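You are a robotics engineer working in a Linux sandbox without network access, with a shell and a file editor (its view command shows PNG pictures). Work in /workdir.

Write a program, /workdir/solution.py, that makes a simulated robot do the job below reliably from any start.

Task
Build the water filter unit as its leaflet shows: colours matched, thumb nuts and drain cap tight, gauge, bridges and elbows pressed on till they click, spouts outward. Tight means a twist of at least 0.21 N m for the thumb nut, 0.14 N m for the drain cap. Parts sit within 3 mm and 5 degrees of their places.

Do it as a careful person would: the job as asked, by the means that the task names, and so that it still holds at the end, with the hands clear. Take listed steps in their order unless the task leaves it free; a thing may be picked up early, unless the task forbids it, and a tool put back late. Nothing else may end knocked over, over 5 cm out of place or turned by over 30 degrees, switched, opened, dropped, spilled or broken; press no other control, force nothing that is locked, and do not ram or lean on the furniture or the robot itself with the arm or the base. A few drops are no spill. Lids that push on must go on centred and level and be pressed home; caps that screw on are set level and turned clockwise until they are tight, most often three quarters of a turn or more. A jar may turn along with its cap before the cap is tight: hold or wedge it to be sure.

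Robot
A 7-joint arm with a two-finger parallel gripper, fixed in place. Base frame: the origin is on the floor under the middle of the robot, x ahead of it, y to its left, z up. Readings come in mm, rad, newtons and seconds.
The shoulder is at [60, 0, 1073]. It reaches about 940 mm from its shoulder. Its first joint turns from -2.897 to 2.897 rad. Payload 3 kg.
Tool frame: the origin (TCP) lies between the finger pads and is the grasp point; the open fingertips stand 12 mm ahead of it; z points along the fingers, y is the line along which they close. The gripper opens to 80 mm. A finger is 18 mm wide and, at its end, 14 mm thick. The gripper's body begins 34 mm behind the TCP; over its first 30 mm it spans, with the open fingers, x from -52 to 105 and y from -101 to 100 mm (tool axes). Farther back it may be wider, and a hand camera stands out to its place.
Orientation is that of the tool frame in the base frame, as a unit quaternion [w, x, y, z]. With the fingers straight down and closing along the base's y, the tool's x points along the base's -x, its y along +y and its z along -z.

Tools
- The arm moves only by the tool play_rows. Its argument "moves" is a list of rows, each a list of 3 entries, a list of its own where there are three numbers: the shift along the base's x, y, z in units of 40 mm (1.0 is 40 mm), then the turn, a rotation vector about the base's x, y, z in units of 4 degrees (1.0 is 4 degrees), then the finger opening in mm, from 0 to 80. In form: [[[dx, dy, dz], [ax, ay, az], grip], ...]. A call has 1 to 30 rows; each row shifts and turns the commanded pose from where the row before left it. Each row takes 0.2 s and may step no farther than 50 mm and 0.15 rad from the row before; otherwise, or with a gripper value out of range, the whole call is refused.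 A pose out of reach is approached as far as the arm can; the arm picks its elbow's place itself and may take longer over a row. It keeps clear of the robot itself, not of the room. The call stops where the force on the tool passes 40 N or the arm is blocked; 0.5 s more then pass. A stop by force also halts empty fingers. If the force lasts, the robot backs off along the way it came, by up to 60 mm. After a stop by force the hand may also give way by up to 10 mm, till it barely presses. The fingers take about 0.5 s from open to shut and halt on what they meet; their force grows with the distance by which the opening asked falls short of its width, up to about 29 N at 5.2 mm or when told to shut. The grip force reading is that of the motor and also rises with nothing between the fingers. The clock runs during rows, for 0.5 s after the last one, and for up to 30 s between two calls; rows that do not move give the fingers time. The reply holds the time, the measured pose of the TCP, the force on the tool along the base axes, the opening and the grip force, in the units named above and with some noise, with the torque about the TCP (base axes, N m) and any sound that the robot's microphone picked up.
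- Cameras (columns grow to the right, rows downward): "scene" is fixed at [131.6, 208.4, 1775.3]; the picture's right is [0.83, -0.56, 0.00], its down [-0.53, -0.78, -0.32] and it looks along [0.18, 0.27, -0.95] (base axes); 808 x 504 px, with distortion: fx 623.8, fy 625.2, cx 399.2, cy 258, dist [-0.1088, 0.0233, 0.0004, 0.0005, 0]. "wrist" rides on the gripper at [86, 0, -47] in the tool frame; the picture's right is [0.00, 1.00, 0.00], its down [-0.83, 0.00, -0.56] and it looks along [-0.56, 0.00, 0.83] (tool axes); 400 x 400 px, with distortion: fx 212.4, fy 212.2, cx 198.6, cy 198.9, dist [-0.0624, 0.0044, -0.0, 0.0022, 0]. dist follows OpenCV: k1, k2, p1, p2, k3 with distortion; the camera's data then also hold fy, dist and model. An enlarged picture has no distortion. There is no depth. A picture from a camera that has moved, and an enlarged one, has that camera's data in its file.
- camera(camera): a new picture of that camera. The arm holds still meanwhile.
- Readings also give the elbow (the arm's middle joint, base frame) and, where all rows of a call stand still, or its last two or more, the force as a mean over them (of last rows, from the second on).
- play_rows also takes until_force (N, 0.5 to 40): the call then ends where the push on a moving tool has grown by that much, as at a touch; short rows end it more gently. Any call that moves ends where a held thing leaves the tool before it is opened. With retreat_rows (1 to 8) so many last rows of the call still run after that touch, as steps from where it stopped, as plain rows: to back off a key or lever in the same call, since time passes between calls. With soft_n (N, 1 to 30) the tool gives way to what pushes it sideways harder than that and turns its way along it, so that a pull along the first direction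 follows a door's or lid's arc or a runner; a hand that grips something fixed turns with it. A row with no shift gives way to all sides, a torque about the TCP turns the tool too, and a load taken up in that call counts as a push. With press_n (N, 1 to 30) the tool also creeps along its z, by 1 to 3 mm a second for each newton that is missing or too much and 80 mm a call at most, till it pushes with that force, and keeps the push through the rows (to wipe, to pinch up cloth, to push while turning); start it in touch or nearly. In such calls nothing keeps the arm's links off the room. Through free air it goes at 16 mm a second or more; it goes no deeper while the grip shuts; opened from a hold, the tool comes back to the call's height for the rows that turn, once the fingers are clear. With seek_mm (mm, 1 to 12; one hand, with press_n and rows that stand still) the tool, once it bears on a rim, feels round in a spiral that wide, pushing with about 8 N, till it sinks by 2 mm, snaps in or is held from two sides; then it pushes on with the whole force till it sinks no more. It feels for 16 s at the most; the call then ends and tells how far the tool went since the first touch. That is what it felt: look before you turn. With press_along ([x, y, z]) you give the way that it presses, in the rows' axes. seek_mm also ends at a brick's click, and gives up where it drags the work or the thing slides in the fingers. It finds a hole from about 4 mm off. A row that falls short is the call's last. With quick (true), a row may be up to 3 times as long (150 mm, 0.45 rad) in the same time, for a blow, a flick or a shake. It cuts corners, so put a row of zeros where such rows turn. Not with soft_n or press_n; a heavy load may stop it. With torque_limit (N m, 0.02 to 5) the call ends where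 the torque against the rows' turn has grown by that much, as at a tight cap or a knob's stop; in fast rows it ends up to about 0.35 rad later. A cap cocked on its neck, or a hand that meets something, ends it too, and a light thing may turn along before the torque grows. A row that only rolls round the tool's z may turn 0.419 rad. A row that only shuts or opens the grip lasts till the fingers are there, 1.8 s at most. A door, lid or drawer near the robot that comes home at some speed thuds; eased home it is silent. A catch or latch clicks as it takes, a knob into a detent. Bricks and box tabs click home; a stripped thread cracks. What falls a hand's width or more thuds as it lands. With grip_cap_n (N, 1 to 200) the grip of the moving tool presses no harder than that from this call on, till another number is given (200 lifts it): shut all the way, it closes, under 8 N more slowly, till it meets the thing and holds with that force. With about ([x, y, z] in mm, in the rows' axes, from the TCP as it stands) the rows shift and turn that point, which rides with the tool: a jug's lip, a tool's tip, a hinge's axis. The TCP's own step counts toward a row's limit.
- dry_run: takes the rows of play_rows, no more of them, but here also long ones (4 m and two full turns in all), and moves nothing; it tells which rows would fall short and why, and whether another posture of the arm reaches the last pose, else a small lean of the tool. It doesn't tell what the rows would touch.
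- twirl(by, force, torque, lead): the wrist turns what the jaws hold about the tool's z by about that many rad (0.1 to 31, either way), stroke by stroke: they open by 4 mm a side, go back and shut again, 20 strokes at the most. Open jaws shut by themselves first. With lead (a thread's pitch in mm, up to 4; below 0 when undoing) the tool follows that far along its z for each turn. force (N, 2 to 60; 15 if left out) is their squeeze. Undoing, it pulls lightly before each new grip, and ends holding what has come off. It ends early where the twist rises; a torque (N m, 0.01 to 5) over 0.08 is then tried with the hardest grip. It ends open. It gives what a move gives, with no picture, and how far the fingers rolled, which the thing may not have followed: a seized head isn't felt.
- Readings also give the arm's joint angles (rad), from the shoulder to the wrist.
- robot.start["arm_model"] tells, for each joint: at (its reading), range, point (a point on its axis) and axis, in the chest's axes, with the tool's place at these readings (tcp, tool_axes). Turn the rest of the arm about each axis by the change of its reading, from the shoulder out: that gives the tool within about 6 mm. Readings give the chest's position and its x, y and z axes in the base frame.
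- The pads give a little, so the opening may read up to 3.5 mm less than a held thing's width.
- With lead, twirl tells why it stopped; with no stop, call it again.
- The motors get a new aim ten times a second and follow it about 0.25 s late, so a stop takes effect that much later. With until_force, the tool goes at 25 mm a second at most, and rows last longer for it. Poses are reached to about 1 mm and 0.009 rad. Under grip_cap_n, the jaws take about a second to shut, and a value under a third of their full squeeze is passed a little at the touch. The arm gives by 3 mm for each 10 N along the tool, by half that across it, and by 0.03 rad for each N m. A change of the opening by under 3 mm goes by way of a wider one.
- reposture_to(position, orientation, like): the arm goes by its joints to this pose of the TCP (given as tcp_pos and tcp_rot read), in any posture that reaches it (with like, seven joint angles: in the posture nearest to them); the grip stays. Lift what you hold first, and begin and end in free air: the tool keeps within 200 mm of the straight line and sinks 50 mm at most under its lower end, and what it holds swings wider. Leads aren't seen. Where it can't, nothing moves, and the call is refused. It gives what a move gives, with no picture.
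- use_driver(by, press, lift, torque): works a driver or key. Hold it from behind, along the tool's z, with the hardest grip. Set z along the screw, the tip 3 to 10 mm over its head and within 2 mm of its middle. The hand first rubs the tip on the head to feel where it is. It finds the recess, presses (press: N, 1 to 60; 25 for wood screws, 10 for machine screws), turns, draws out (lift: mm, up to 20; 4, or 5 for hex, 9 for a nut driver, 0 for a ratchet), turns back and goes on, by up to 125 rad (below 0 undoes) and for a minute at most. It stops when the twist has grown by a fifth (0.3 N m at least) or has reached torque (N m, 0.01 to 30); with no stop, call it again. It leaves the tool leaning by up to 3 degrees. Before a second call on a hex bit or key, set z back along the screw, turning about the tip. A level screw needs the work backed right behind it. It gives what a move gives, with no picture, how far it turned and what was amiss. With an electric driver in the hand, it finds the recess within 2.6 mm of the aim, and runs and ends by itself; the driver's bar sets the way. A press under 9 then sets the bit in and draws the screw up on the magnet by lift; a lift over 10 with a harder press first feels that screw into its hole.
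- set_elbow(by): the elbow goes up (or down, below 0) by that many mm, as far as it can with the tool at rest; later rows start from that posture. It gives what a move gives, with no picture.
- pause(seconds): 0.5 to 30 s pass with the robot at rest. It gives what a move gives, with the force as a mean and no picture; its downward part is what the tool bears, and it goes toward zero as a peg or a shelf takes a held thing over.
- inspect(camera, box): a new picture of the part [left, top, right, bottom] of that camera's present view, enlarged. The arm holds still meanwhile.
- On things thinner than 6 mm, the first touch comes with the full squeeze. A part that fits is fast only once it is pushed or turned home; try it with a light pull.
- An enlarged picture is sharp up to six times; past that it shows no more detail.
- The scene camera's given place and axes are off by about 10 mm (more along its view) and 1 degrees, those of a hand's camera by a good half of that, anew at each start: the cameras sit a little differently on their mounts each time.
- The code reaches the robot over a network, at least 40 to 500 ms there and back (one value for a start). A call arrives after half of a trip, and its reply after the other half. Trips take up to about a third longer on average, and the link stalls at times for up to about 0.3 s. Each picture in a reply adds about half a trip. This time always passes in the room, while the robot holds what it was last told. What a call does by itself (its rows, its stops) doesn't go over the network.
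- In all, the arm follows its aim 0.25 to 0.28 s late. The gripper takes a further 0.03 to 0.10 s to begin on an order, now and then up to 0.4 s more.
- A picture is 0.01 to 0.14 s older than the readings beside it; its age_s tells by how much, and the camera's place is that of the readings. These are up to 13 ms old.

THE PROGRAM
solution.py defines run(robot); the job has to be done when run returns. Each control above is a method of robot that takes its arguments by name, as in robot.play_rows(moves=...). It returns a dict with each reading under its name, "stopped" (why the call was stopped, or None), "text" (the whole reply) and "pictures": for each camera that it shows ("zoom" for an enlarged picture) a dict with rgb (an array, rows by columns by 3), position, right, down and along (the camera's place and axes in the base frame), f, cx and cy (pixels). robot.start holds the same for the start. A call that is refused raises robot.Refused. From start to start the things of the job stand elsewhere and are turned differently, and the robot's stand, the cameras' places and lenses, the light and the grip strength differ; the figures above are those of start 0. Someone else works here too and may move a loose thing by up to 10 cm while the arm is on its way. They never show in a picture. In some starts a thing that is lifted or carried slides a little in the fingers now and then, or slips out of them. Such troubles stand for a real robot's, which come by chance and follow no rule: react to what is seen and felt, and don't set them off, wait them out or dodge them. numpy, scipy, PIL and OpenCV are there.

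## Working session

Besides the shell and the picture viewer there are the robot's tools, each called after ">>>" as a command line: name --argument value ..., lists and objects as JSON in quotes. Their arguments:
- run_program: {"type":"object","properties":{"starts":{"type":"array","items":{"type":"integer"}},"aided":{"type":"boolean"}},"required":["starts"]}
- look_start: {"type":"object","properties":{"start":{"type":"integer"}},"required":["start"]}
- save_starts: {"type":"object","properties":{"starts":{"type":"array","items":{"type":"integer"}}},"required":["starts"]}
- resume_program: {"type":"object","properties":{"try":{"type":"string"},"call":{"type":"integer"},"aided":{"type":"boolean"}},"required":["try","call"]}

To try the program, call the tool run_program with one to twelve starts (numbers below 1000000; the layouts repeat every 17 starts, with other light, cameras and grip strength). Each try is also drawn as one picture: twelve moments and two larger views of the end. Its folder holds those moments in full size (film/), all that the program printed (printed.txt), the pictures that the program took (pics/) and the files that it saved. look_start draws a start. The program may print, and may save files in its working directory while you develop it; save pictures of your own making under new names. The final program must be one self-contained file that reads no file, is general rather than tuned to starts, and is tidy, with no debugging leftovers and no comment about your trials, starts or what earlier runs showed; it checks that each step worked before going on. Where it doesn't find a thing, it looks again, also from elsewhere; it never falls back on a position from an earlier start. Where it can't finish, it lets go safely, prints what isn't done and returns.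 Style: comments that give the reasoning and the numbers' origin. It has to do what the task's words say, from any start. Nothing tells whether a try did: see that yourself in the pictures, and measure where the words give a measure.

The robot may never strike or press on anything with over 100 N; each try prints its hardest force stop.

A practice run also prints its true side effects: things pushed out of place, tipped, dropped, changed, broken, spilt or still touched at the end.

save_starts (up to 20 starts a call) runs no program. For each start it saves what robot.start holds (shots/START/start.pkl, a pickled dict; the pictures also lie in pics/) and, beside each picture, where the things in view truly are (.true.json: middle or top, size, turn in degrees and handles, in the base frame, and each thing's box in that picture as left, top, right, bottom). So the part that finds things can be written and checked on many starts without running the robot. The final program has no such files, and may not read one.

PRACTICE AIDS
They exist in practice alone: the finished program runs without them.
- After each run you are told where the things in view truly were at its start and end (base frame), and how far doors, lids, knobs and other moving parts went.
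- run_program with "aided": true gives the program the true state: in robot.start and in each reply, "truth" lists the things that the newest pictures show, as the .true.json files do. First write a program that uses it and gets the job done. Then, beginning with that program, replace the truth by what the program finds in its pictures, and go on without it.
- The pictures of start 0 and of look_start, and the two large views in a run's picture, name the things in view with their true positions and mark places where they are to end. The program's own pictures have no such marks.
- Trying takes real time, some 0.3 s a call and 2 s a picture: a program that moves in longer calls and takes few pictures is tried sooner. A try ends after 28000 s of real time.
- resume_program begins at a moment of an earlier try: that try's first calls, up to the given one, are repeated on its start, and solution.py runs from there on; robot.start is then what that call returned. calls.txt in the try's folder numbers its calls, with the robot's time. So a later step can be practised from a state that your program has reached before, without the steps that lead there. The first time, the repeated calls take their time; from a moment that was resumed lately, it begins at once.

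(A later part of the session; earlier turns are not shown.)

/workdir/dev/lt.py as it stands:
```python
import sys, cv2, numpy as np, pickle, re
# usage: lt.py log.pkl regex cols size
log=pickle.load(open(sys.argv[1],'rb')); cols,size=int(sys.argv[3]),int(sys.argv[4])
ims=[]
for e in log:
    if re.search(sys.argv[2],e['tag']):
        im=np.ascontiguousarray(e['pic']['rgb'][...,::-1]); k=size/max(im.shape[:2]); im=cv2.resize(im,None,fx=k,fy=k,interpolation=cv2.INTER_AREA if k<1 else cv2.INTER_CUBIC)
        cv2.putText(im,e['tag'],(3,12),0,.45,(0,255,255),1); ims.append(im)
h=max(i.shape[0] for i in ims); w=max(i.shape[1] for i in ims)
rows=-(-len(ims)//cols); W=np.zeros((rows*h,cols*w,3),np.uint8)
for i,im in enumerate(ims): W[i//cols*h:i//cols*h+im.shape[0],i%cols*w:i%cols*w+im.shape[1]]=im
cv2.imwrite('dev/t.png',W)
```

```bash
cd /workdir; head -c 2500 runs/009_start0/printed.txt; python3 dev/lt.py runs/009_start0/log.pkl '.' 4 360
```

```text
  fine 0 [ 0.4 -0.2  0.1] [0.   0.   0.09]
cap shut t 10.0 [ 269.08 -217.53   15.3 ] yaw -137.9 F [-0.05, -0.2, -0.13] T [0.02, 0.0, -0.02] w 25.8 28.7 
lifted t 13.2 [ 267.56 -212.94  256.2 ] yaw -137.9 F [-0.1, -0.1, 0.0] T [-0.04, -0.05, -0.02] w 25.8 29.1 
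  fine 0 [-0.24  0.26  0.3 ] [ 0.19 -0.17 -0.06]
touch t 22.1 [ 57.35 -32.74  46.1 ] yaw -138.1 F [0.3, 0.1, -0.3] T [0.05, 0.06, -0.05] w 25.8 28.6 ["stopped in row 6: the force on the tool changed by as much as was asked; the commanded pose now lies on the row's line, as far along as the tool got"]
press t 23.5 [ 57.27 -32.67  46.1 ] yaw -138.1 F [-1.28, -1.32, 4.53] T [0.15, 0.05, -0.02] w 25.8 28.9 
turn t 26.1 [ 57.5  -32.87  45.6 ] yaw 122.0 F [-0.4, -2.0, 2.8] T [-0.01, -0.01, -0.04] w 25.8 29.6 
regrip t 30.0 [ 57.26 -32.53  44.7 ] yaw -138.2 F [-0.82, 0.09, 0.05] T [-0.08, -0.03, 0.02] w 26.0 29.0 
turn t 32.7 [ 57.58 -33.08  44.4 ] yaw 121.8 F [-1.1, -4.0, 2.3] T [-0.02, -0.04, -0.03] w 26.0 29.0 
regrip t 36.7 [ 57.33 -32.46  43.1 ] yaw -138.2 F [0.28, -0.36, 0.22] T [-0.04, -0.01, 0.03] w 26.2 28.8 
turn t 39.3 [ 57.93 -33.13  42.8 ] yaw 121.8 F [1.7, -2.5, 2.6] T [0.02, 0.01, -0.04] w 26.2 28.9 
regrip t 43.3 [ 57.14 -32.82  41.9 ] yaw -137.9 F [0.12, 0.03, -0.13] T [0.03, 0.08, -0.01] w 26.1 28.9 
turn t 46.0 [ 57.44 -33.09  41.4 ] yaw 121.8 F [-1.7, 0.3, 5.4] T [-0.05, 0.05, 0.03] w 26.1 28.7 
regrip t 50.5 [ 57.29 -33.09  39.9 ] yaw -138.2 F [1.18, -1.14, 0.03] T [-0.05, -0.01, -0.01] w 26.4 29.1 
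turn t 53.1 [ 57.29 -33.09  39.4 ] yaw 121.8 F [0.2, -0.8, 6.4] T [-0.01, 0.01, 0.01] w 26.4 28.8 
regrip t 57.4 [ 56.54 -32.28  38.7 ] yaw -137.9 F [-0.31, 0.02, 3.41] T [0.05, -0.01, 0.01] w 26.6 28.8 
turn t 59.6 [ 57.51 -33.15  38.4 ] yaw 154.9 F [-0.9, 2.7, -0.9] T [0.04, -0.05, 0.01] w 26.6 28.7 ['stopped in row 9: the torque grew by the amount asked; the commanded pose is now the measured one']
hold t 60.8 [ 57.51 -33.15  38.4 ] yaw 154.8 F [0.23, 0.79, 0.51] T [0.02, -0.01, 0.03] w 26.6 29.0 
open t 62.0 [ 57.58 -33.22  38.4 ] yaw 154.8 F [-0.05, 0.01, -0.05] T [0.01, 0.02, -0.02] w 40.2 0.0 
  fine 0 [ 0.1 -0.1  0.2] [ 0.04 -0.11  0.2 ]
gauge shut t 72.8 [ 220.78 -161.17   23.9 ] yaw -137.8 F [0.15, 0.16, 0.07] T [0.04, 0.01, 0.01] w 36.8 29.2 
lifted t 75.8 [ 220.53 -160.55  254.2 ] yaw -137.8 F [0.0, -0.3, -1.2] T [0.02, 0.03, 0.0] w 36.8 28.9 
  fine 1 [0.23 0.12 0.1 ] [ 0.    0.   -0.27]
touch t 85.3 [-58.99 -32.88  51.1 ] yaw -138.3 F [-1.0, 1.2, 0.8] T [0.03, -0.01, -0.04] w 3
```

View /workdir/dev/t.png

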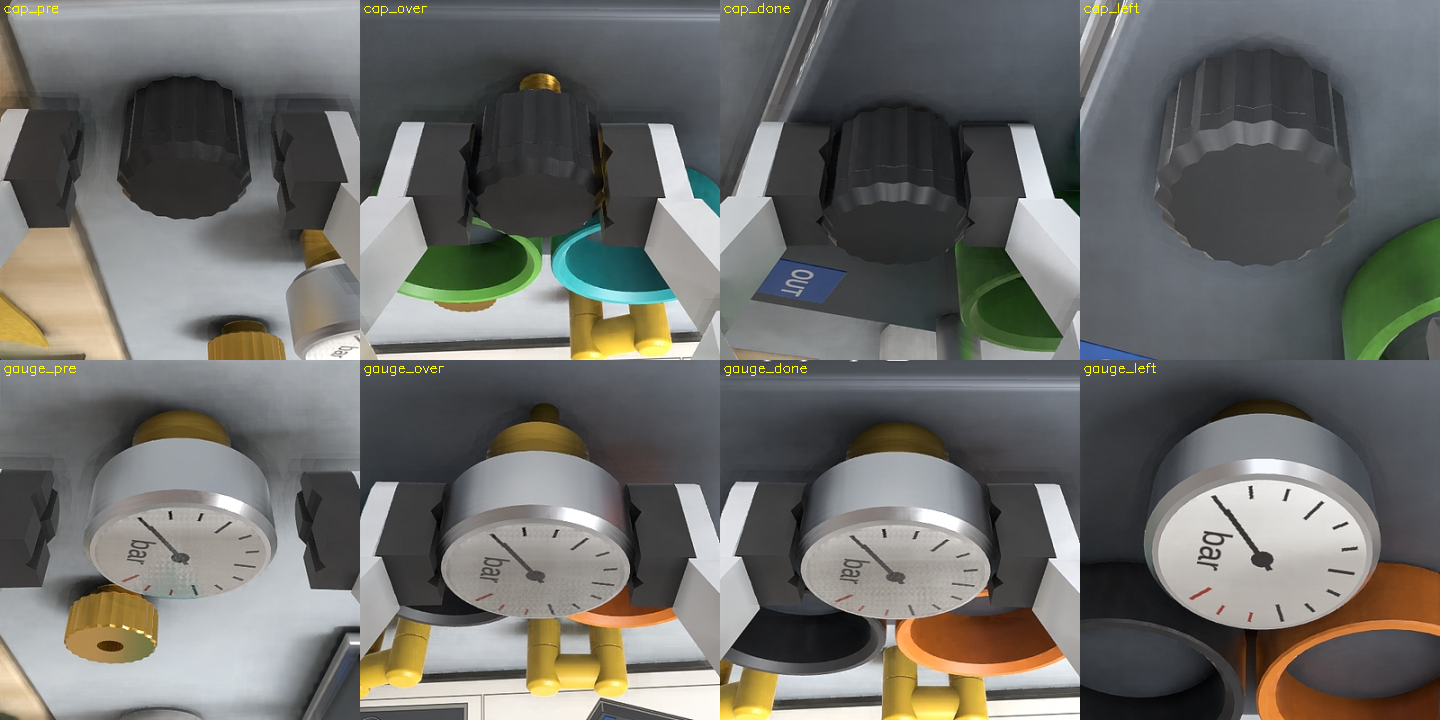

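```bash
cd /workdir && ls && wc -l src/* dev/* 2>/dev/null; cat src/00_head.py src/10_vision.py src/20_arm.py
```

```text
dev
pics
runs
shots
solution.py
src
start0
      70 src/00_head.py
     242 src/10_vision.py
      30 src/20_arm.py
      18 dev/armview.py
      14 dev/cal0.py
      25 dev/cal1.py
      48 dev/exp2.py
      33 dev/exp_common.py
       0 dev/fix0.pkl
       0 dev/fix1.pkl
      15 dev/geo1.py
      20 dev/geo2.py
     312 dev/lay.png
      22 dev/lay.py
      64 dev/lib.py
      12 dev/lt.py
   12682 dev/m0.png
   13917 dev/m1.png
    9528 dev/m2.png
       2 dev/mk.sh
      19 dev/mont.py
      12 dev/rect.py
    7410 dev/t.png
   15566 dev/t1.png
      11 dev/tile.py
      26 dev/tri.py
      42 dev/tri2.py
   60140 total
"""Builds the water filter unit in the leaflet's order."""
import itertools
from dataclasses import dataclass, field

import cv2
import numpy as np
from scipy.ndimage import gaussian_filter1d
from scipy.optimize import least_squares
from scipy.spatial import ConvexHull
from scipy.spatial.transform import Rotation

# Lengths are in mm, angles in rad and forces in N, unless a name says otherwise.
UP = np.array([0.0, 0.0, 1.0])
DEG = np.pi / 180


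# ---------------------------------------------------------------- poses

def unit(v):
    return np.asarray(v, float) / np.linalg.norm(v)


def wrap(angle, period=2 * np.pi):
    return (angle + period / 2) % period - period / 2


def turn(rotvec):
    return Rotation.from_rotvec(rotvec).as_matrix()


def rotvec(matrix):
    return Rotation.from_matrix(matrix).as_rotvec()


class Pose:
    """A rigid placement: pose(points) maps points, pose @ other chains placements."""

    def __init__(self, p=(0, 0, 0), R=None):
        self.p = np.array(p, float)
        self.R = np.eye(3) if R is None else np.array(R, float)

    @staticmethod
    def flat(x, y, z, yaw=0.0):
        return Pose((x, y, z), turn(yaw * UP))

    def __call__(self, points):
        return np.asarray(points, float) @ self.R.T + self.p

    def __matmul__(self, other):
        return Pose(self(other.p), self.R @ other.R)

    def inv(self):
        return Pose(-self.p @ self.R, self.R.T)

    def shifted(self, by):
        return Pose(self.p + by, self.R)

    def nudged(self, six):
        """Shifted and turned along and about its own axes."""
        return self @ Pose(six[:3], turn(six[3:6]))

    @property
    def yaw(self):
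        return np.arctan2(self.R[1, 0], self.R[0, 0])

    @property
    def tilt(self):
        return np.arccos(np.clip(self.R[2, 2], -1, 1))


# ---------------------------------------------------------------- pictures

class View:
    """A picture and the camera that took it; fix corrects the camera's given place."""

    def __init__(self, picture, fix=None):
        self.rgb = np.ascontiguousarray(picture["rgb"])
        axes = np.array([picture[k] for k in ("right", "down", "along")], float).T
        u, _, vt = np.linalg.svd(axes)
        self.given = Pose(picture["position"], u @ vt)
        self.pose = self.given if fix is None else self.given.nudged(fix)
        self.f = np.array([picture["f"], picture.get("fy", picture["f"])], float)
        self.c = np.array([picture["cx"], picture["cy"]], float)
        self.dist = np.array(picture.get("dist", np.zeros(5)), float)
        self.size = np.array(self.rgb.shape[1::-1])
        self.smooth = cv2.GaussianBlur(self.rgb.astype(np.float32), (0, 0), 0.8)
        self.gain = np.ones(3, np.float32)
        self.grey = 128.0
        self.hiders = []

    def distort(self, xy):
        k1, k2, p1, p2, k3 = self.dist
        x, y = xy[..., 0], xy[..., 1]
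        # The lens polynomial holds only inside the picture, so it is frozen beyond.
        r2 = np.minimum(x * x + y * y, 2.5)
        k = 1 + r2 * (k1 + r2 * (k2 + r2 * k3))
        return np.stack([x * k + 2 * p1 * x * y + p2 * (r2 + 2 * x * x),
                         y * k + p1 * (r2 + 2 * y * y) + 2 * p2 * x * y], -1)

    def project(self, points, pose=None):
        pose = pose or self.pose
        q = (np.asarray(points, float) - pose.p) @ pose.R
        xy = q[..., :2] / np.maximum(q[..., 2:], 1.0)
        return (self.distort(xy) if self.dist.any() else xy) * self.f + self.c

    def rays(self, uv):
        want = (np.asarray(uv, float) - self.c) / self.f
        xy = want.copy()
        for _ in range(8 if self.dist.any() else 0):
            xy += want - self.distort(xy)
        return np.concatenate([xy, np.ones_like(xy[..., :1])], -1) @ self.pose.R.T

    def on_level(self, uv, z):
        """Where the rays of these pixels meet the level z."""
        d = self.rays(uv)
        return self.pose.p + d * (z - self.pose.p[2]) / np.minimum(d[..., 2:], -1e-3)

    def inside(self, uv, margin=0):
        return np.all((uv >= margin) & (uv <= self.size - 1 - margin), axis=-1)

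    def px_per_mm(self, point):
        return self.f[0] / max((point - self.pose.p) @ self.pose.R[:, 2], 20.0)

    def sample(self, uv):
        """White-balanced colours at the pixels uv (rows by columns by 2)."""
        uv = np.asarray(uv, np.float32)
        return self.gain * cv2.remap(self.smooth, uv[..., 0], uv[..., 1], cv2.INTER_LINEAR,
                                     borderMode=cv2.BORDER_REPLICATE)


def ramp(x, zero, one):
    return np.clip((x - zero) / (one - zero), 0, 1)


# Middle and half width of each paint's hue (degrees), and the least saturation.
HUES = {"red": (3, 15, 0.42), "orange": (26, 13, 0.45), "brass": (40, 14, 0.45),
        "yellow": (46, 13, 0.45), "green": (100, 30, 0.35), "teal": (180, 22, 0.4),
        "blue": (220, 20, 0.45)}


def likeness(rgb, colour, grey=128.0):
    """From 0 to 1, how much pixels look like a paint; grey is the bench's brightness."""
    hsv = cv2.cvtColor(np.asarray(rgb, np.float32) / 255, cv2.COLOR_RGB2HSV)
    hue, sat, value = hsv[..., 0], hsv[..., 1], hsv[..., 2] * 255
    if colour == "black":
        return ramp(value / grey, 0.62, 0.42) * ramp(sat, 0.5, 0.35)
    if colour == "white":
        return ramp(value / grey, 1.08, 1.25) * ramp(sat, 0.25, 0.15)
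    middle, half, least = HUES[colour]
    return (ramp(np.abs(wrap(hue - middle, 360)), half + 4, half - 2)
            * ramp(sat, least - 0.12, least + 0.08) * ramp(value, 12, 28))


# ---------------------------------------------------------------- shapes

class Solid:
    """A convex piece of a thing, given by its corners. Colour None only hides others."""

    def __init__(self, points, colour):
        self.points = np.asarray(points, float)
        self.colour = colour
        self.faces = np.unique(ConvexHull(self.points).equations.round(6), axis=0)

    def placed(self, pose, hide=False):
        other = object.__new__(Solid)
        other.points, other.colour = pose(self.points), None if hide else self.colour
        normals = self.faces[:, :3] @ pose.R.T
        other.faces = np.column_stack([normals, self.faces[:, 3] - normals @ pose.p])
        return other

    def depth(self, eye, rays):
        """How far each ray runs till it enters this solid; inf where it misses."""
        slope = rays @ self.faces[:, :3].T
        with np.errstate(divide="ignore", invalid="ignore"):
            t = -(self.faces[:, :3] @ eye + self.faces[:, 3]) / slope
        enter = np.where(slope < 0, t, 0).max(axis=1)
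        leave = np.where(slope > 0, t, np.inf).min(axis=1)
        return np.where(enter < leave, enter, np.inf)


def lathe(profile, colour, at=(0, 0, 0), along_x=False):
    """A turned solid from (height, radius) pairs, upright or lying along x."""
    a = np.arange(40) * 2 * np.pi / 40
    points = np.vstack([np.column_stack([r * np.cos(a), r * np.sin(a), np.full(40, h)])
                        for h, r in profile])
    return Solid((points[:, [2, 0, 1]] if along_x else points) + at, colour)


def block(xs, ys, zs, colour):
    return Solid(list(itertools.product(xs, ys, zs)), colour)


def placed(solids, pose, hide=False):
    return [s.placed(pose, hide) for s in solids]


def front_solid(view, solids, uv):
    """The index of the solid seen at each pixel; len(solids) where there is none."""
    rays = view.rays(uv)
    depths = [s.depth(view.pose.p, rays) for s in solids] + [np.full(len(uv), 1e9)]
    return np.argmin(depths, axis=0)


def outline(view, solids, paints, spacing=5.0):
    """Visible points on the borders of the painted areas.

    Gives the points in space, the normals in the picture (out of the paint) and the paints.
    """
    points, normals, owner = [], [], []
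    for i, solid in enumerate(solids):
        if solid.colour is None:
            continue
        uv = view.project(solid.points)
        ring = cv2.convexHull(uv.astype(np.float32), returnPoints=False).ravel()
        ring = np.append(ring, ring[0])
        sides = np.diff(uv[ring], axis=0)
        lengths = np.linalg.norm(sides, axis=1) + 1e-9
        run = np.append(0, np.cumsum(lengths))
        at = np.linspace(0, run[-1], int(np.clip(run[-1] / spacing, 24, 220)), endpoint=False)
        at += at[1] / 2
        k = np.searchsorted(run, at) - 1
        share = ((at - run[k]) / lengths[k])[:, None]
        points.append(solid.points[ring[k]] * (1 - share) + solid.points[ring[k + 1]] * share)
        normal = sides[k][:, ::-1] * [1, -1] / lengths[k][:, None]
        normals.append(normal * np.sign(np.sum(normal * (uv[ring[k]] - uv.mean(0)), 1))[:, None])
        owner.append(np.full(len(k), i))
    points, normals, owner = np.vstack(points), np.vstack(normals), np.concatenate(owner)
    uv = view.project(points)
    colours = np.array([s.colour or "hidden" for s in solids] + ["beyond"])
    inner = front_solid(view, solids, uv - 0.7 * normals)
    within, without = colours[inner], colours[front_solid(view, solids, uv + 1.5 * normals)]
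    painted = np.isin(within, paints)
    keep = ((inner == owner) & (within != without) & (without != "hidden")
            & (painted | np.isin(without, paints)) & view.inside(uv, 4))
    normals = np.where(painted[:, None], normals, -normals)
    return points[keep], normals[keep], np.where(painted, within, without)[keep]


def find_edges(view, uv, normals, paints, reach):
    """Searches along each normal for the paint's end: the offsets (px) and which were found."""
    side = 3
    steps = np.arange(-reach - side, reach + side + 1)
    where = uv[:, None] + normals[:, None] * steps[:, None]
    rgb = view.sample(where)
    like = np.zeros(rgb.shape[:2])
    for paint in set(paints):
        like[paints == paint] = likeness(rgb[paints == paint], paint, view.grey)
    total = np.cumsum(np.pad(like, ((0, 0), (1, 0))), axis=1)
    k = np.arange(side, len(steps) - side)
    drop = (total[:, k] - total[:, k - side] - total[:, k + side + 1] + total[:, k + 1]) / side
    drop *= view.inside(where[:, k], 2)
    best = np.argmax(drop * (1 - 0.4 * np.abs(steps[k]) / (reach + 1)), axis=1)
    rows = np.arange(len(uv))
    # The steepest change of colour nearby is the edge itself, whatever the thresholds.
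    slope = np.linalg.norm(gaussian_filter1d(rgb, 0.8, axis=1, order=1), axis=2)
    near = k[best][:, None] + np.arange(-2, 3)
    peak = near[rows, np.argmax(slope[rows[:, None], near], axis=1)]
    a, b, c = slope[rows, peak - 1], slope[rows, peak], slope[rows, peak + 1]
    fine = np.clip(0.5 * (c - a) / np.maximum(2 * b - a - c, 1e-6), -0.7, 0.7)
    return steps[peak] + fine, drop[rows, best] > 0.4


def fit(views, solids, paints, pose_of, start, prior, reaches=(5, 2.5, 1.2, 0.8), hiders=(),
        camera_of=None):
    """Moves a thing until its outline lies on the pictures' edges.

    pose_of(x) places the thing, prior holds the spread of each number in x about start,
    and reaches are the search widths in mm. With camera_of(view, x) the cameras move too.
    Gives x and the share of the outline that lies on an edge.
    """
    start = np.array(start, float)
    x, share = start.copy(), 0.0
    for reach in reaches:
        pose, marks, total = pose_of(x), [], 0
        scene = placed(solids, pose)
        for view in views:
            if camera_of:
                view.pose = camera_of(view, x)
            points, normals, colours = outline(view, scene + list(hiders) + view.hiders, paints)
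            if len(points) < 6:
                continue
            scale = view.px_per_mm(points.mean(0))
            uv = view.project(points)
            offsets, found = find_edges(view, uv, normals, colours, int(max(reach * scale, 3)))
            total += len(points)
            marks.append((view, pose.inv()(points[found]), normals[found],
                          (uv + normals * offsets[:, None])[found], max(1.0, 0.25 * scale)))
        if sum(len(m[1]) for m in marks) < 10:
            return x, 0.0

        def misses(x):
            """Distances from outline to edge, in units of a pixel or 0.25 mm, the larger."""
            pose = pose_of(x)
            return np.concatenate([
                np.sum((view.project(pose(points), camera_of and camera_of(view, x)) - edge)
                       * normals, axis=1) / grain for view, points, normals, edge, grain in marks])

        for width in (4 * reach + 1, 2 * reach + 1, reach + 0.5):
            miss = misses(x)
            slopes = np.column_stack([(misses(x + d) - miss) / d.sum()
                                      for d in np.diag(np.minimum(prior, 1) * 1e-3)])
            # Cauchy weights drop stray edges; neighbouring points are far from independent.
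            weight = 0.3 / (1 + (miss / width) ** 2) ** 2
            normal = slopes.T * weight @ slopes + np.diag(1 / np.square(prior))
            x = x - np.linalg.solve(normal, slopes.T @ (weight * miss) + (x - start) / np.square(prior))
        share = np.sum(np.abs(misses(x)) < 2) / total
    if camera_of:
        for view in views:
            view.pose = camera_of(view, x)
    return x, share


# ---------------------------------------------------------------- the arm's build

class Chain:
    """The arm's kinematics, from the model that the robot gives."""

    def __init__(self, start):
        model = start["arm_model"]
        chest = Pose(start["chest position"], np.array(start["chest axes"]).T)
        self.zero = np.array(model["at"])
        self.low, self.high = np.array(model["range"]).T
        self.points = chest(model["point"])
        self.axes = np.array([unit(a) for a in model["axis"]]) @ chest.R.T
        self.tool = chest @ Pose(model["tcp"], turn(rotvec(np.array(model["tool_axes"]).T)))
        self.cross = np.cross(np.eye(3), self.axes[:, None])
        self.shoulder = self.points[0]

    def forward(self, q):
        """For joint angles (n by 7): the joints' points and axes, the tool's place and axes."""
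        q = np.atleast_2d(q) - self.zero
        R, t = np.broadcast_to(np.eye(3), (len(q), 3, 3)), np.zeros((len(q), 3))
        points, axes = [], []
        for i, K in enumerate(self.cross):
            points.append(R @ self.points[i] + t)
            axes.append(R @ self.axes[i])
            R = R @ (np.eye(3) + np.sin(q[:, i, None, None]) * K
                     + (1 - np.cos(q[:, i, None, None])) * (K @ K))
            t = points[-1] - R @ self.points[i]
        return np.stack(points, 1), np.stack(axes, 1), R @ self.tool.p + t, R @ self.tool.R
```

```bash
cd /workdir && cat dev/lib.py dev/exp2.py dev/mk.sh dev/lt.py; sed -n '/^def run/,$p' solution.py; cat runs/009_start0/calls.txt | tail -30
```

```text
import glob, pickle, re, json, sys
for f in sorted(glob.glob('/workdir/src/*.py')): exec(compile(open(f).read(),f,'exec'))
np.set_printoptions(precision=2,suppress=True,linewidth=170)
def draw(view,solids,paints=None,k=1,tag=''):
    im=cv2.resize(view.rgb[...,::-1],None,fx=k,fy=k,interpolation=cv2.INTER_CUBIC)
    paints=paints or list({s.colour for s in solids if s.colour})
    try:
        P,N,C=outline(view,solids,paints)
        for u in view.project(P): cv2.circle(im,tuple(int(round(((a+.5)*k-.5)*16)) for a in u),14,(255,0,255),-1,cv2.LINE_AA,4)
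    except ValueError: pass
    cv2.putText(im,tag,(3,12),0,.45,(0,255,255),1)
    return im
def tile(ims,cols,out='/workdir/dev/t.png',size=None):
    if size: ims=[cv2.resize(i,None,fx=size/max(i.shape[:2]),fy=size/max(i.shape[:2]),interpolation=cv2.INTER_AREA) for i in ims]
    h=max(i.shape[0] for i in ims); w=max(i.shape[1] for i in ims)
    rows=-(-len(ims)//cols); W=np.zeros((rows*h,cols*w,3),np.uint8)
    for i,im in enumerate(ims): W[i//cols*h:i//cols*h+im.shape[0],i%cols*w:i%cols*w+im.shape[1]]=im
    cv2.imwrite(out,W)
def load(run,pat,fix=None):
    out=[]
    for e in pickle.load(open(glob.glob(f'/workdir/runs/{run}*/log.pkl')[0],'rb')):
        if re.search(pat,e['tag']):
            v=View(e['pic'],fix); v.tag=e['tag']; v.state=e.get('state'); out.append(v)
    return out
def shape_fit(views,make,x0,reaches=(2,1.2,.8,.5),paints=None,prior=3.0,label=''):
    """make(x)->placed solids; gradient edges where the paint isn't a known one."""
    x0=np.array(x0,float); x=x0.copy()
    for reach in reaches:
        S=make(x); M=[]
        for v in views:
            try: P,N,C=outline(v,S,paints or list({s.colour for s in S if s.colour}))
            except ValueError: continue
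            if len(P)<5: continue
            uv=v.project(P); sc=v.px_per_mm(P.mean(0)); R=int(max(2,reach*sc))
            own=np.argmin([np.abs((P@s.faces[:,:3].T+s.faces[:,3]).max(1))+np.array([abs(cv2.pointPolygonTest(h,tuple(map(float,u)),True)) for u in uv]) for s in S for h in [cv2.convexHull(v.project(s.points).astype(np.float32))]],axis=0)
            st=np.arange(-R-3,R+4); rgb=v.sample(uv[:,None]+N[:,None]*st[:,None])
            g=np.linalg.norm(gaussian_filter1d(rgb,.8,axis=1,order=1),axis=2)
            k=np.argmax(g[:,3:-3]*(1-.4*abs(st[3:-3])/R),1)+3; r=np.arange(len(k))
            a,b,c=g[r,k-1],g[r,k],g[r,k+1]; o=st[k]+np.clip(.5*(c-a)/np.maximum(2*b-a-c,1e-6),-.7,.7); f=b>2.5
            kn=np.isin(C,list(HUES))
            if kn.any(): o[kn],f[kn]=find_edges(v,uv[kn],N[kn],C[kn],R)
            M.append((v,own[f],(uv+N*o[:,None])[f],sc))
        def res(x):
            S=make(x); out=[]
            for v,own,E,sc in M:
                H=[cv2.convexHull(v.project(s.points).astype(np.float32)) for s in S]
                out+=[cv2.pointPolygonTest(H[i],(float(e[0]),float(e[1])),True)/sc for i,e in zip(own,E)]
            return np.array(out)
        for it in range(3):
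            r=res(x); J=np.column_stack([(res(x+d)-r)/.05 for d in np.eye(len(x))*.05])
            w=1/(1+(r/(reach*.4))**2)**2/.15**2*.2
            H=J.T*w@J+np.eye(len(x))/prior**2
            x=x-np.linalg.solve(H,J.T@(w*r)+(x-x0)/prior**2)
    print(label,x,'\n     sd',np.sqrt(np.diag(np.linalg.inv(H))),'med',np.median(abs(r)).round(3),len(r))
    return x
def start(s):
    d=pickle.load(open(f'/workdir/shots/{s}/start.pkl','rb'))
    T=json.load(open(f'/workdir/shots/{s}/pics/000_scene.true.json'))['things']
    b=[t for t in T if t['name']=='filter base'][0]
    return d,T,Pose.flat(b['centre'][0],b['centre'][1],740,b['yaw']*DEG)
def scene_fix(v,T):
    P=np.array([t['centre'] for t in T if t['size'][2]<31 and 'box' in t]); U=np.array([[(t['box'][0]+t['box'][2])/2-.5,(t['box'][1]+t['box'][3])/2-.5] for t in T if t['size'][2]<31 and 'box' in t])
    r=least_squares(lambda x:np.append((v.project(P,v.given.nudged(x))-U).ravel(),x/[10,10,15,.02,.02,.02]*.5),np.zeros(6),loss='soft_l1')
    return r.x
import pickle
np.set_printoptions(precision=2,suppress=True,linewidth=160)
B=Pose.flat(412.39,434.23,740,-48.03*DEG)
def hand(yaw): return turn(yaw*DEG*UP)@np.diag([-1.,1,-1])
class X:
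    def __init__(s,robot):
        s.robot=robot; s.r=robot.start; s.log=[]; s.grip=80 if s.r['grasp_force']<5 else 0
    @property
    def pose(s):
        w,x,y,z=s.r['tcp_rot']; return Pose(s.r['tcp_pos'],Rotation.from_quat([x,y,z,w]).as_matrix())
    def call(s,name,say=None,**k):
        s.r=getattr(s.robot,name)(**k); r=s.r
        if say is not None:
            extra=[l for l in r['text'].split('\n') if not l.startswith(('time_s','tcp_','force:','torque:','width','grasp_f','joint','elbow','chest','mean force'))]
            print(say,'t',r['time_s'],B.inv()(r['tcp_pos']),'yaw %.1f'%np.degrees(s.pose.yaw),'F',r.get('mean force',r['force']),'T',r['torque'],'w',r['width'],r['grasp_force'],extra or '')
        return r
    def go(s,p,R=None,step=40,say=None,still=0,**k):
        R=s.pose.R if R is None else R
        d=np.array(p)-s.pose.p; w=rotvec(R@s.pose.R.T)
        n=int(max(np.linalg.norm(d)/step,np.linalg.norm(w)/.12))+1
        return s.call('play_rows',say,moves=[[list(d/n/40),list(np.degrees(w)/n/4),s.grip]]*n+[[[0,0,0],[0,0,0],s.grip]]*still,**k)
    def fine(s,p,R=None):
        R=s.pose.R if R is None else R; q=Rotation.from_matrix(R).as_quat()
        for i in range(4):
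            s.call('reposture_to',position=list(p),orientation=[q[3],*q[:3]],like=s.r['joint angles'])
            e=s.pose.p-p
            if np.hypot(*e[:2])<.45: break
        print('  fine',i,e,np.degrees(rotvec(s.pose.R@R.T)))
    def setgrip(s,g,say=None,**k):
        s.grip=g; return s.call('play_rows',say,moves=[[[0,0,0],[0,0,0],g]],**k)
    def still(s,n,say=None,**k): return s.call('play_rows',say,moves=[[[0,0,0],[0,0,0],s.grip]]*n,**k)
    def roll(s,ang,n,say=None,**k): return s.call('play_rows',say,moves=[[[0,0,0],[0,0,ang/4/n],s.grip]]*n,**k)
    def zoom(s,tag,P,half):
        R=s.pose.R; c=s.pose([86,0,-47.])
        A=R@np.array([[0,-.827,-.562],[1,0,0],[0,-.562,.827]])
        q=A.T@(np.array(P)-c); u=q[:2]/q[2]; r2=u@u; u=u*(1-.0624*r2+.0044*r2*r2)*212.4+198.7
        h=min(199,max(34,half/q[2]*212)); u=np.clip(u,h,400-h)
        r=s.robot.inspect(camera='wrist',box=[int(u[0]-h),int(u[1]-h),int(u[0]+h),int(u[1]+h)])
        s.log.append(dict(tag=tag,pic=r['pictures']['zoom'],state={k:v for k,v in s.r.items() if k not in('pictures','truth')}))
        s.save()
    def save(s): pickle.dump(s.log,open('log.pkl','wb'))
    def pick(s,name,xy,z,yaw,width,top=1000):
        s.grip=min(80,width+16)
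        s.go([*s.pose.p[:2],top]); s.go([*xy,top],hand(yaw)); s.go([*xy,740+z+25]); s.go([*xy,740+z+1],step=10); s.fine(np.array([*xy,740+z]),hand(yaw))
        s.zoom(name+'_pre',s.pose.p-[0,0,5],35)
        s.setgrip(0,name+' shut'); s.go(s.pose.p+[0,0,20],step=10); s.go([*xy,top],say='lifted')
    def over(s,name,p,yaw,top=1000):
        s.go([*p[:2],top],hand(yaw)); s.go(p+[0,0,20]); s.go(p+[0,0,1],step=10); s.fine(p,hand(yaw)); s.zoom(name+'_over',s.pose.p-[0,0,8],35)
#!/bin/bash
cd /workdir; cat src/00_head.py dev/exp2.py - > solution.py
import sys, cv2, numpy as np, pickle, re
# usage: lt.py log.pkl regex cols size
log=pickle.load(open(sys.argv[1],'rb')); cols,size=int(sys.argv[3]),int(sys.argv[4])
ims=[]
for e in log:
    if re.search(sys.argv[2],e['tag']):
        im=np.ascontiguousarray(e['pic']['rgb'][...,::-1]); k=size/max(im.shape[:2]); im=cv2.resize(im,None,fx=k,fy=k,interpolation=cv2.INTER_AREA if k<1 else cv2.INTER_CUBIC)
        cv2.putText(im,e['tag'],(3,12),0,.45,(0,255,255),1); ims.append(im)
h=max(i.shape[0] for i in ims); w=max(i.shape[1] for i in ims)
rows=-(-len(ims)//cols); W=np.zeros((rows*h,cols*w,3),np.uint8)
for i,im in enumerate(ims): W[i//cols*h:i//cols*h+im.shape[0],i%cols*w:i%cols*w+im.shape[1]]=im
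cv2.imwrite('dev/t.png',W)
def run(robot):
    x=X(robot)
    x.pick('cap',(430.3,89),15.3,42,27)
    x.over('cap',B([58,-33,36+15.3+2]),42)
    x.go(x.pose.p-[0,0,14],step=2,until_force=4,say='touch')
    x.still(4,'press',press_n=5)
    for i in range(7):
        r=x.roll(-100,10,'turn',press_n=4,torque_limit=.18)
        if r['stopped']: break
        x.setgrip(36); x.roll(100,5); x.setgrip(0,'regrip')
    x.still(3,'hold')
    x.zoom('cap_done',x.pose.p-[0,0,8],35)
    x.setgrip(40,'open'); x.go(x.pose.p+[0,0,40]); x.zoom('cap_left',B([58,-33,35]),25)
    x.pick('gauge',(440.2,162.3),24,42,38)
    x.over('gauge',B([-58,-33,38+24+2]),42)
    x.go(x.pose.p-[0,0,14],step=2,until_force=4,say='touch')
    for f in (5,10,15,20,25): x.still(4,f'press {f}',press_n=f)
    x.zoom('gauge_done',x.pose.p-[0,0,8],35)
    x.go(x.pose.p+[0,0,8],step=2,until_force=28,say='pull')
    x.setgrip(54,'open'); x.go(x.pose.p+[0,0,40]); x.zoom('gauge_left',B([-58,-33,45]),30)
39 60.9 s inspect
40 62.0 s play_rows
41 63.0 s play_rows
42 63.0 s inspect
43 64.7 s play_rows
44 67.3 s play_rows
45 69.1 s play_rows
46 70.3 s play_rows
47 71.1 s reposture_to
48 71.2 s inspect
49 72.8 s play_rows
50 74.0 s play_rows
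51 75.8 s play_rows
52 78.1 s play_rows
53 79.7 s play_rows
54 80.9 s play_rows
55 81.8 s reposture_to
56 82.6 s reposture_to
57 82.7 s inspect
58 85.3 s play_rows
59 86.7 s play_rows
60 88.2 s play_rows
61 89.6 s play_rows
62 91.0 s play_rows
63 92.4 s play_rows
64 92.5 s inspect
65 94.1 s play_rows
66 95.5 s play_rows
67 96.5 s play_rows
68 96.6 s inspect
```

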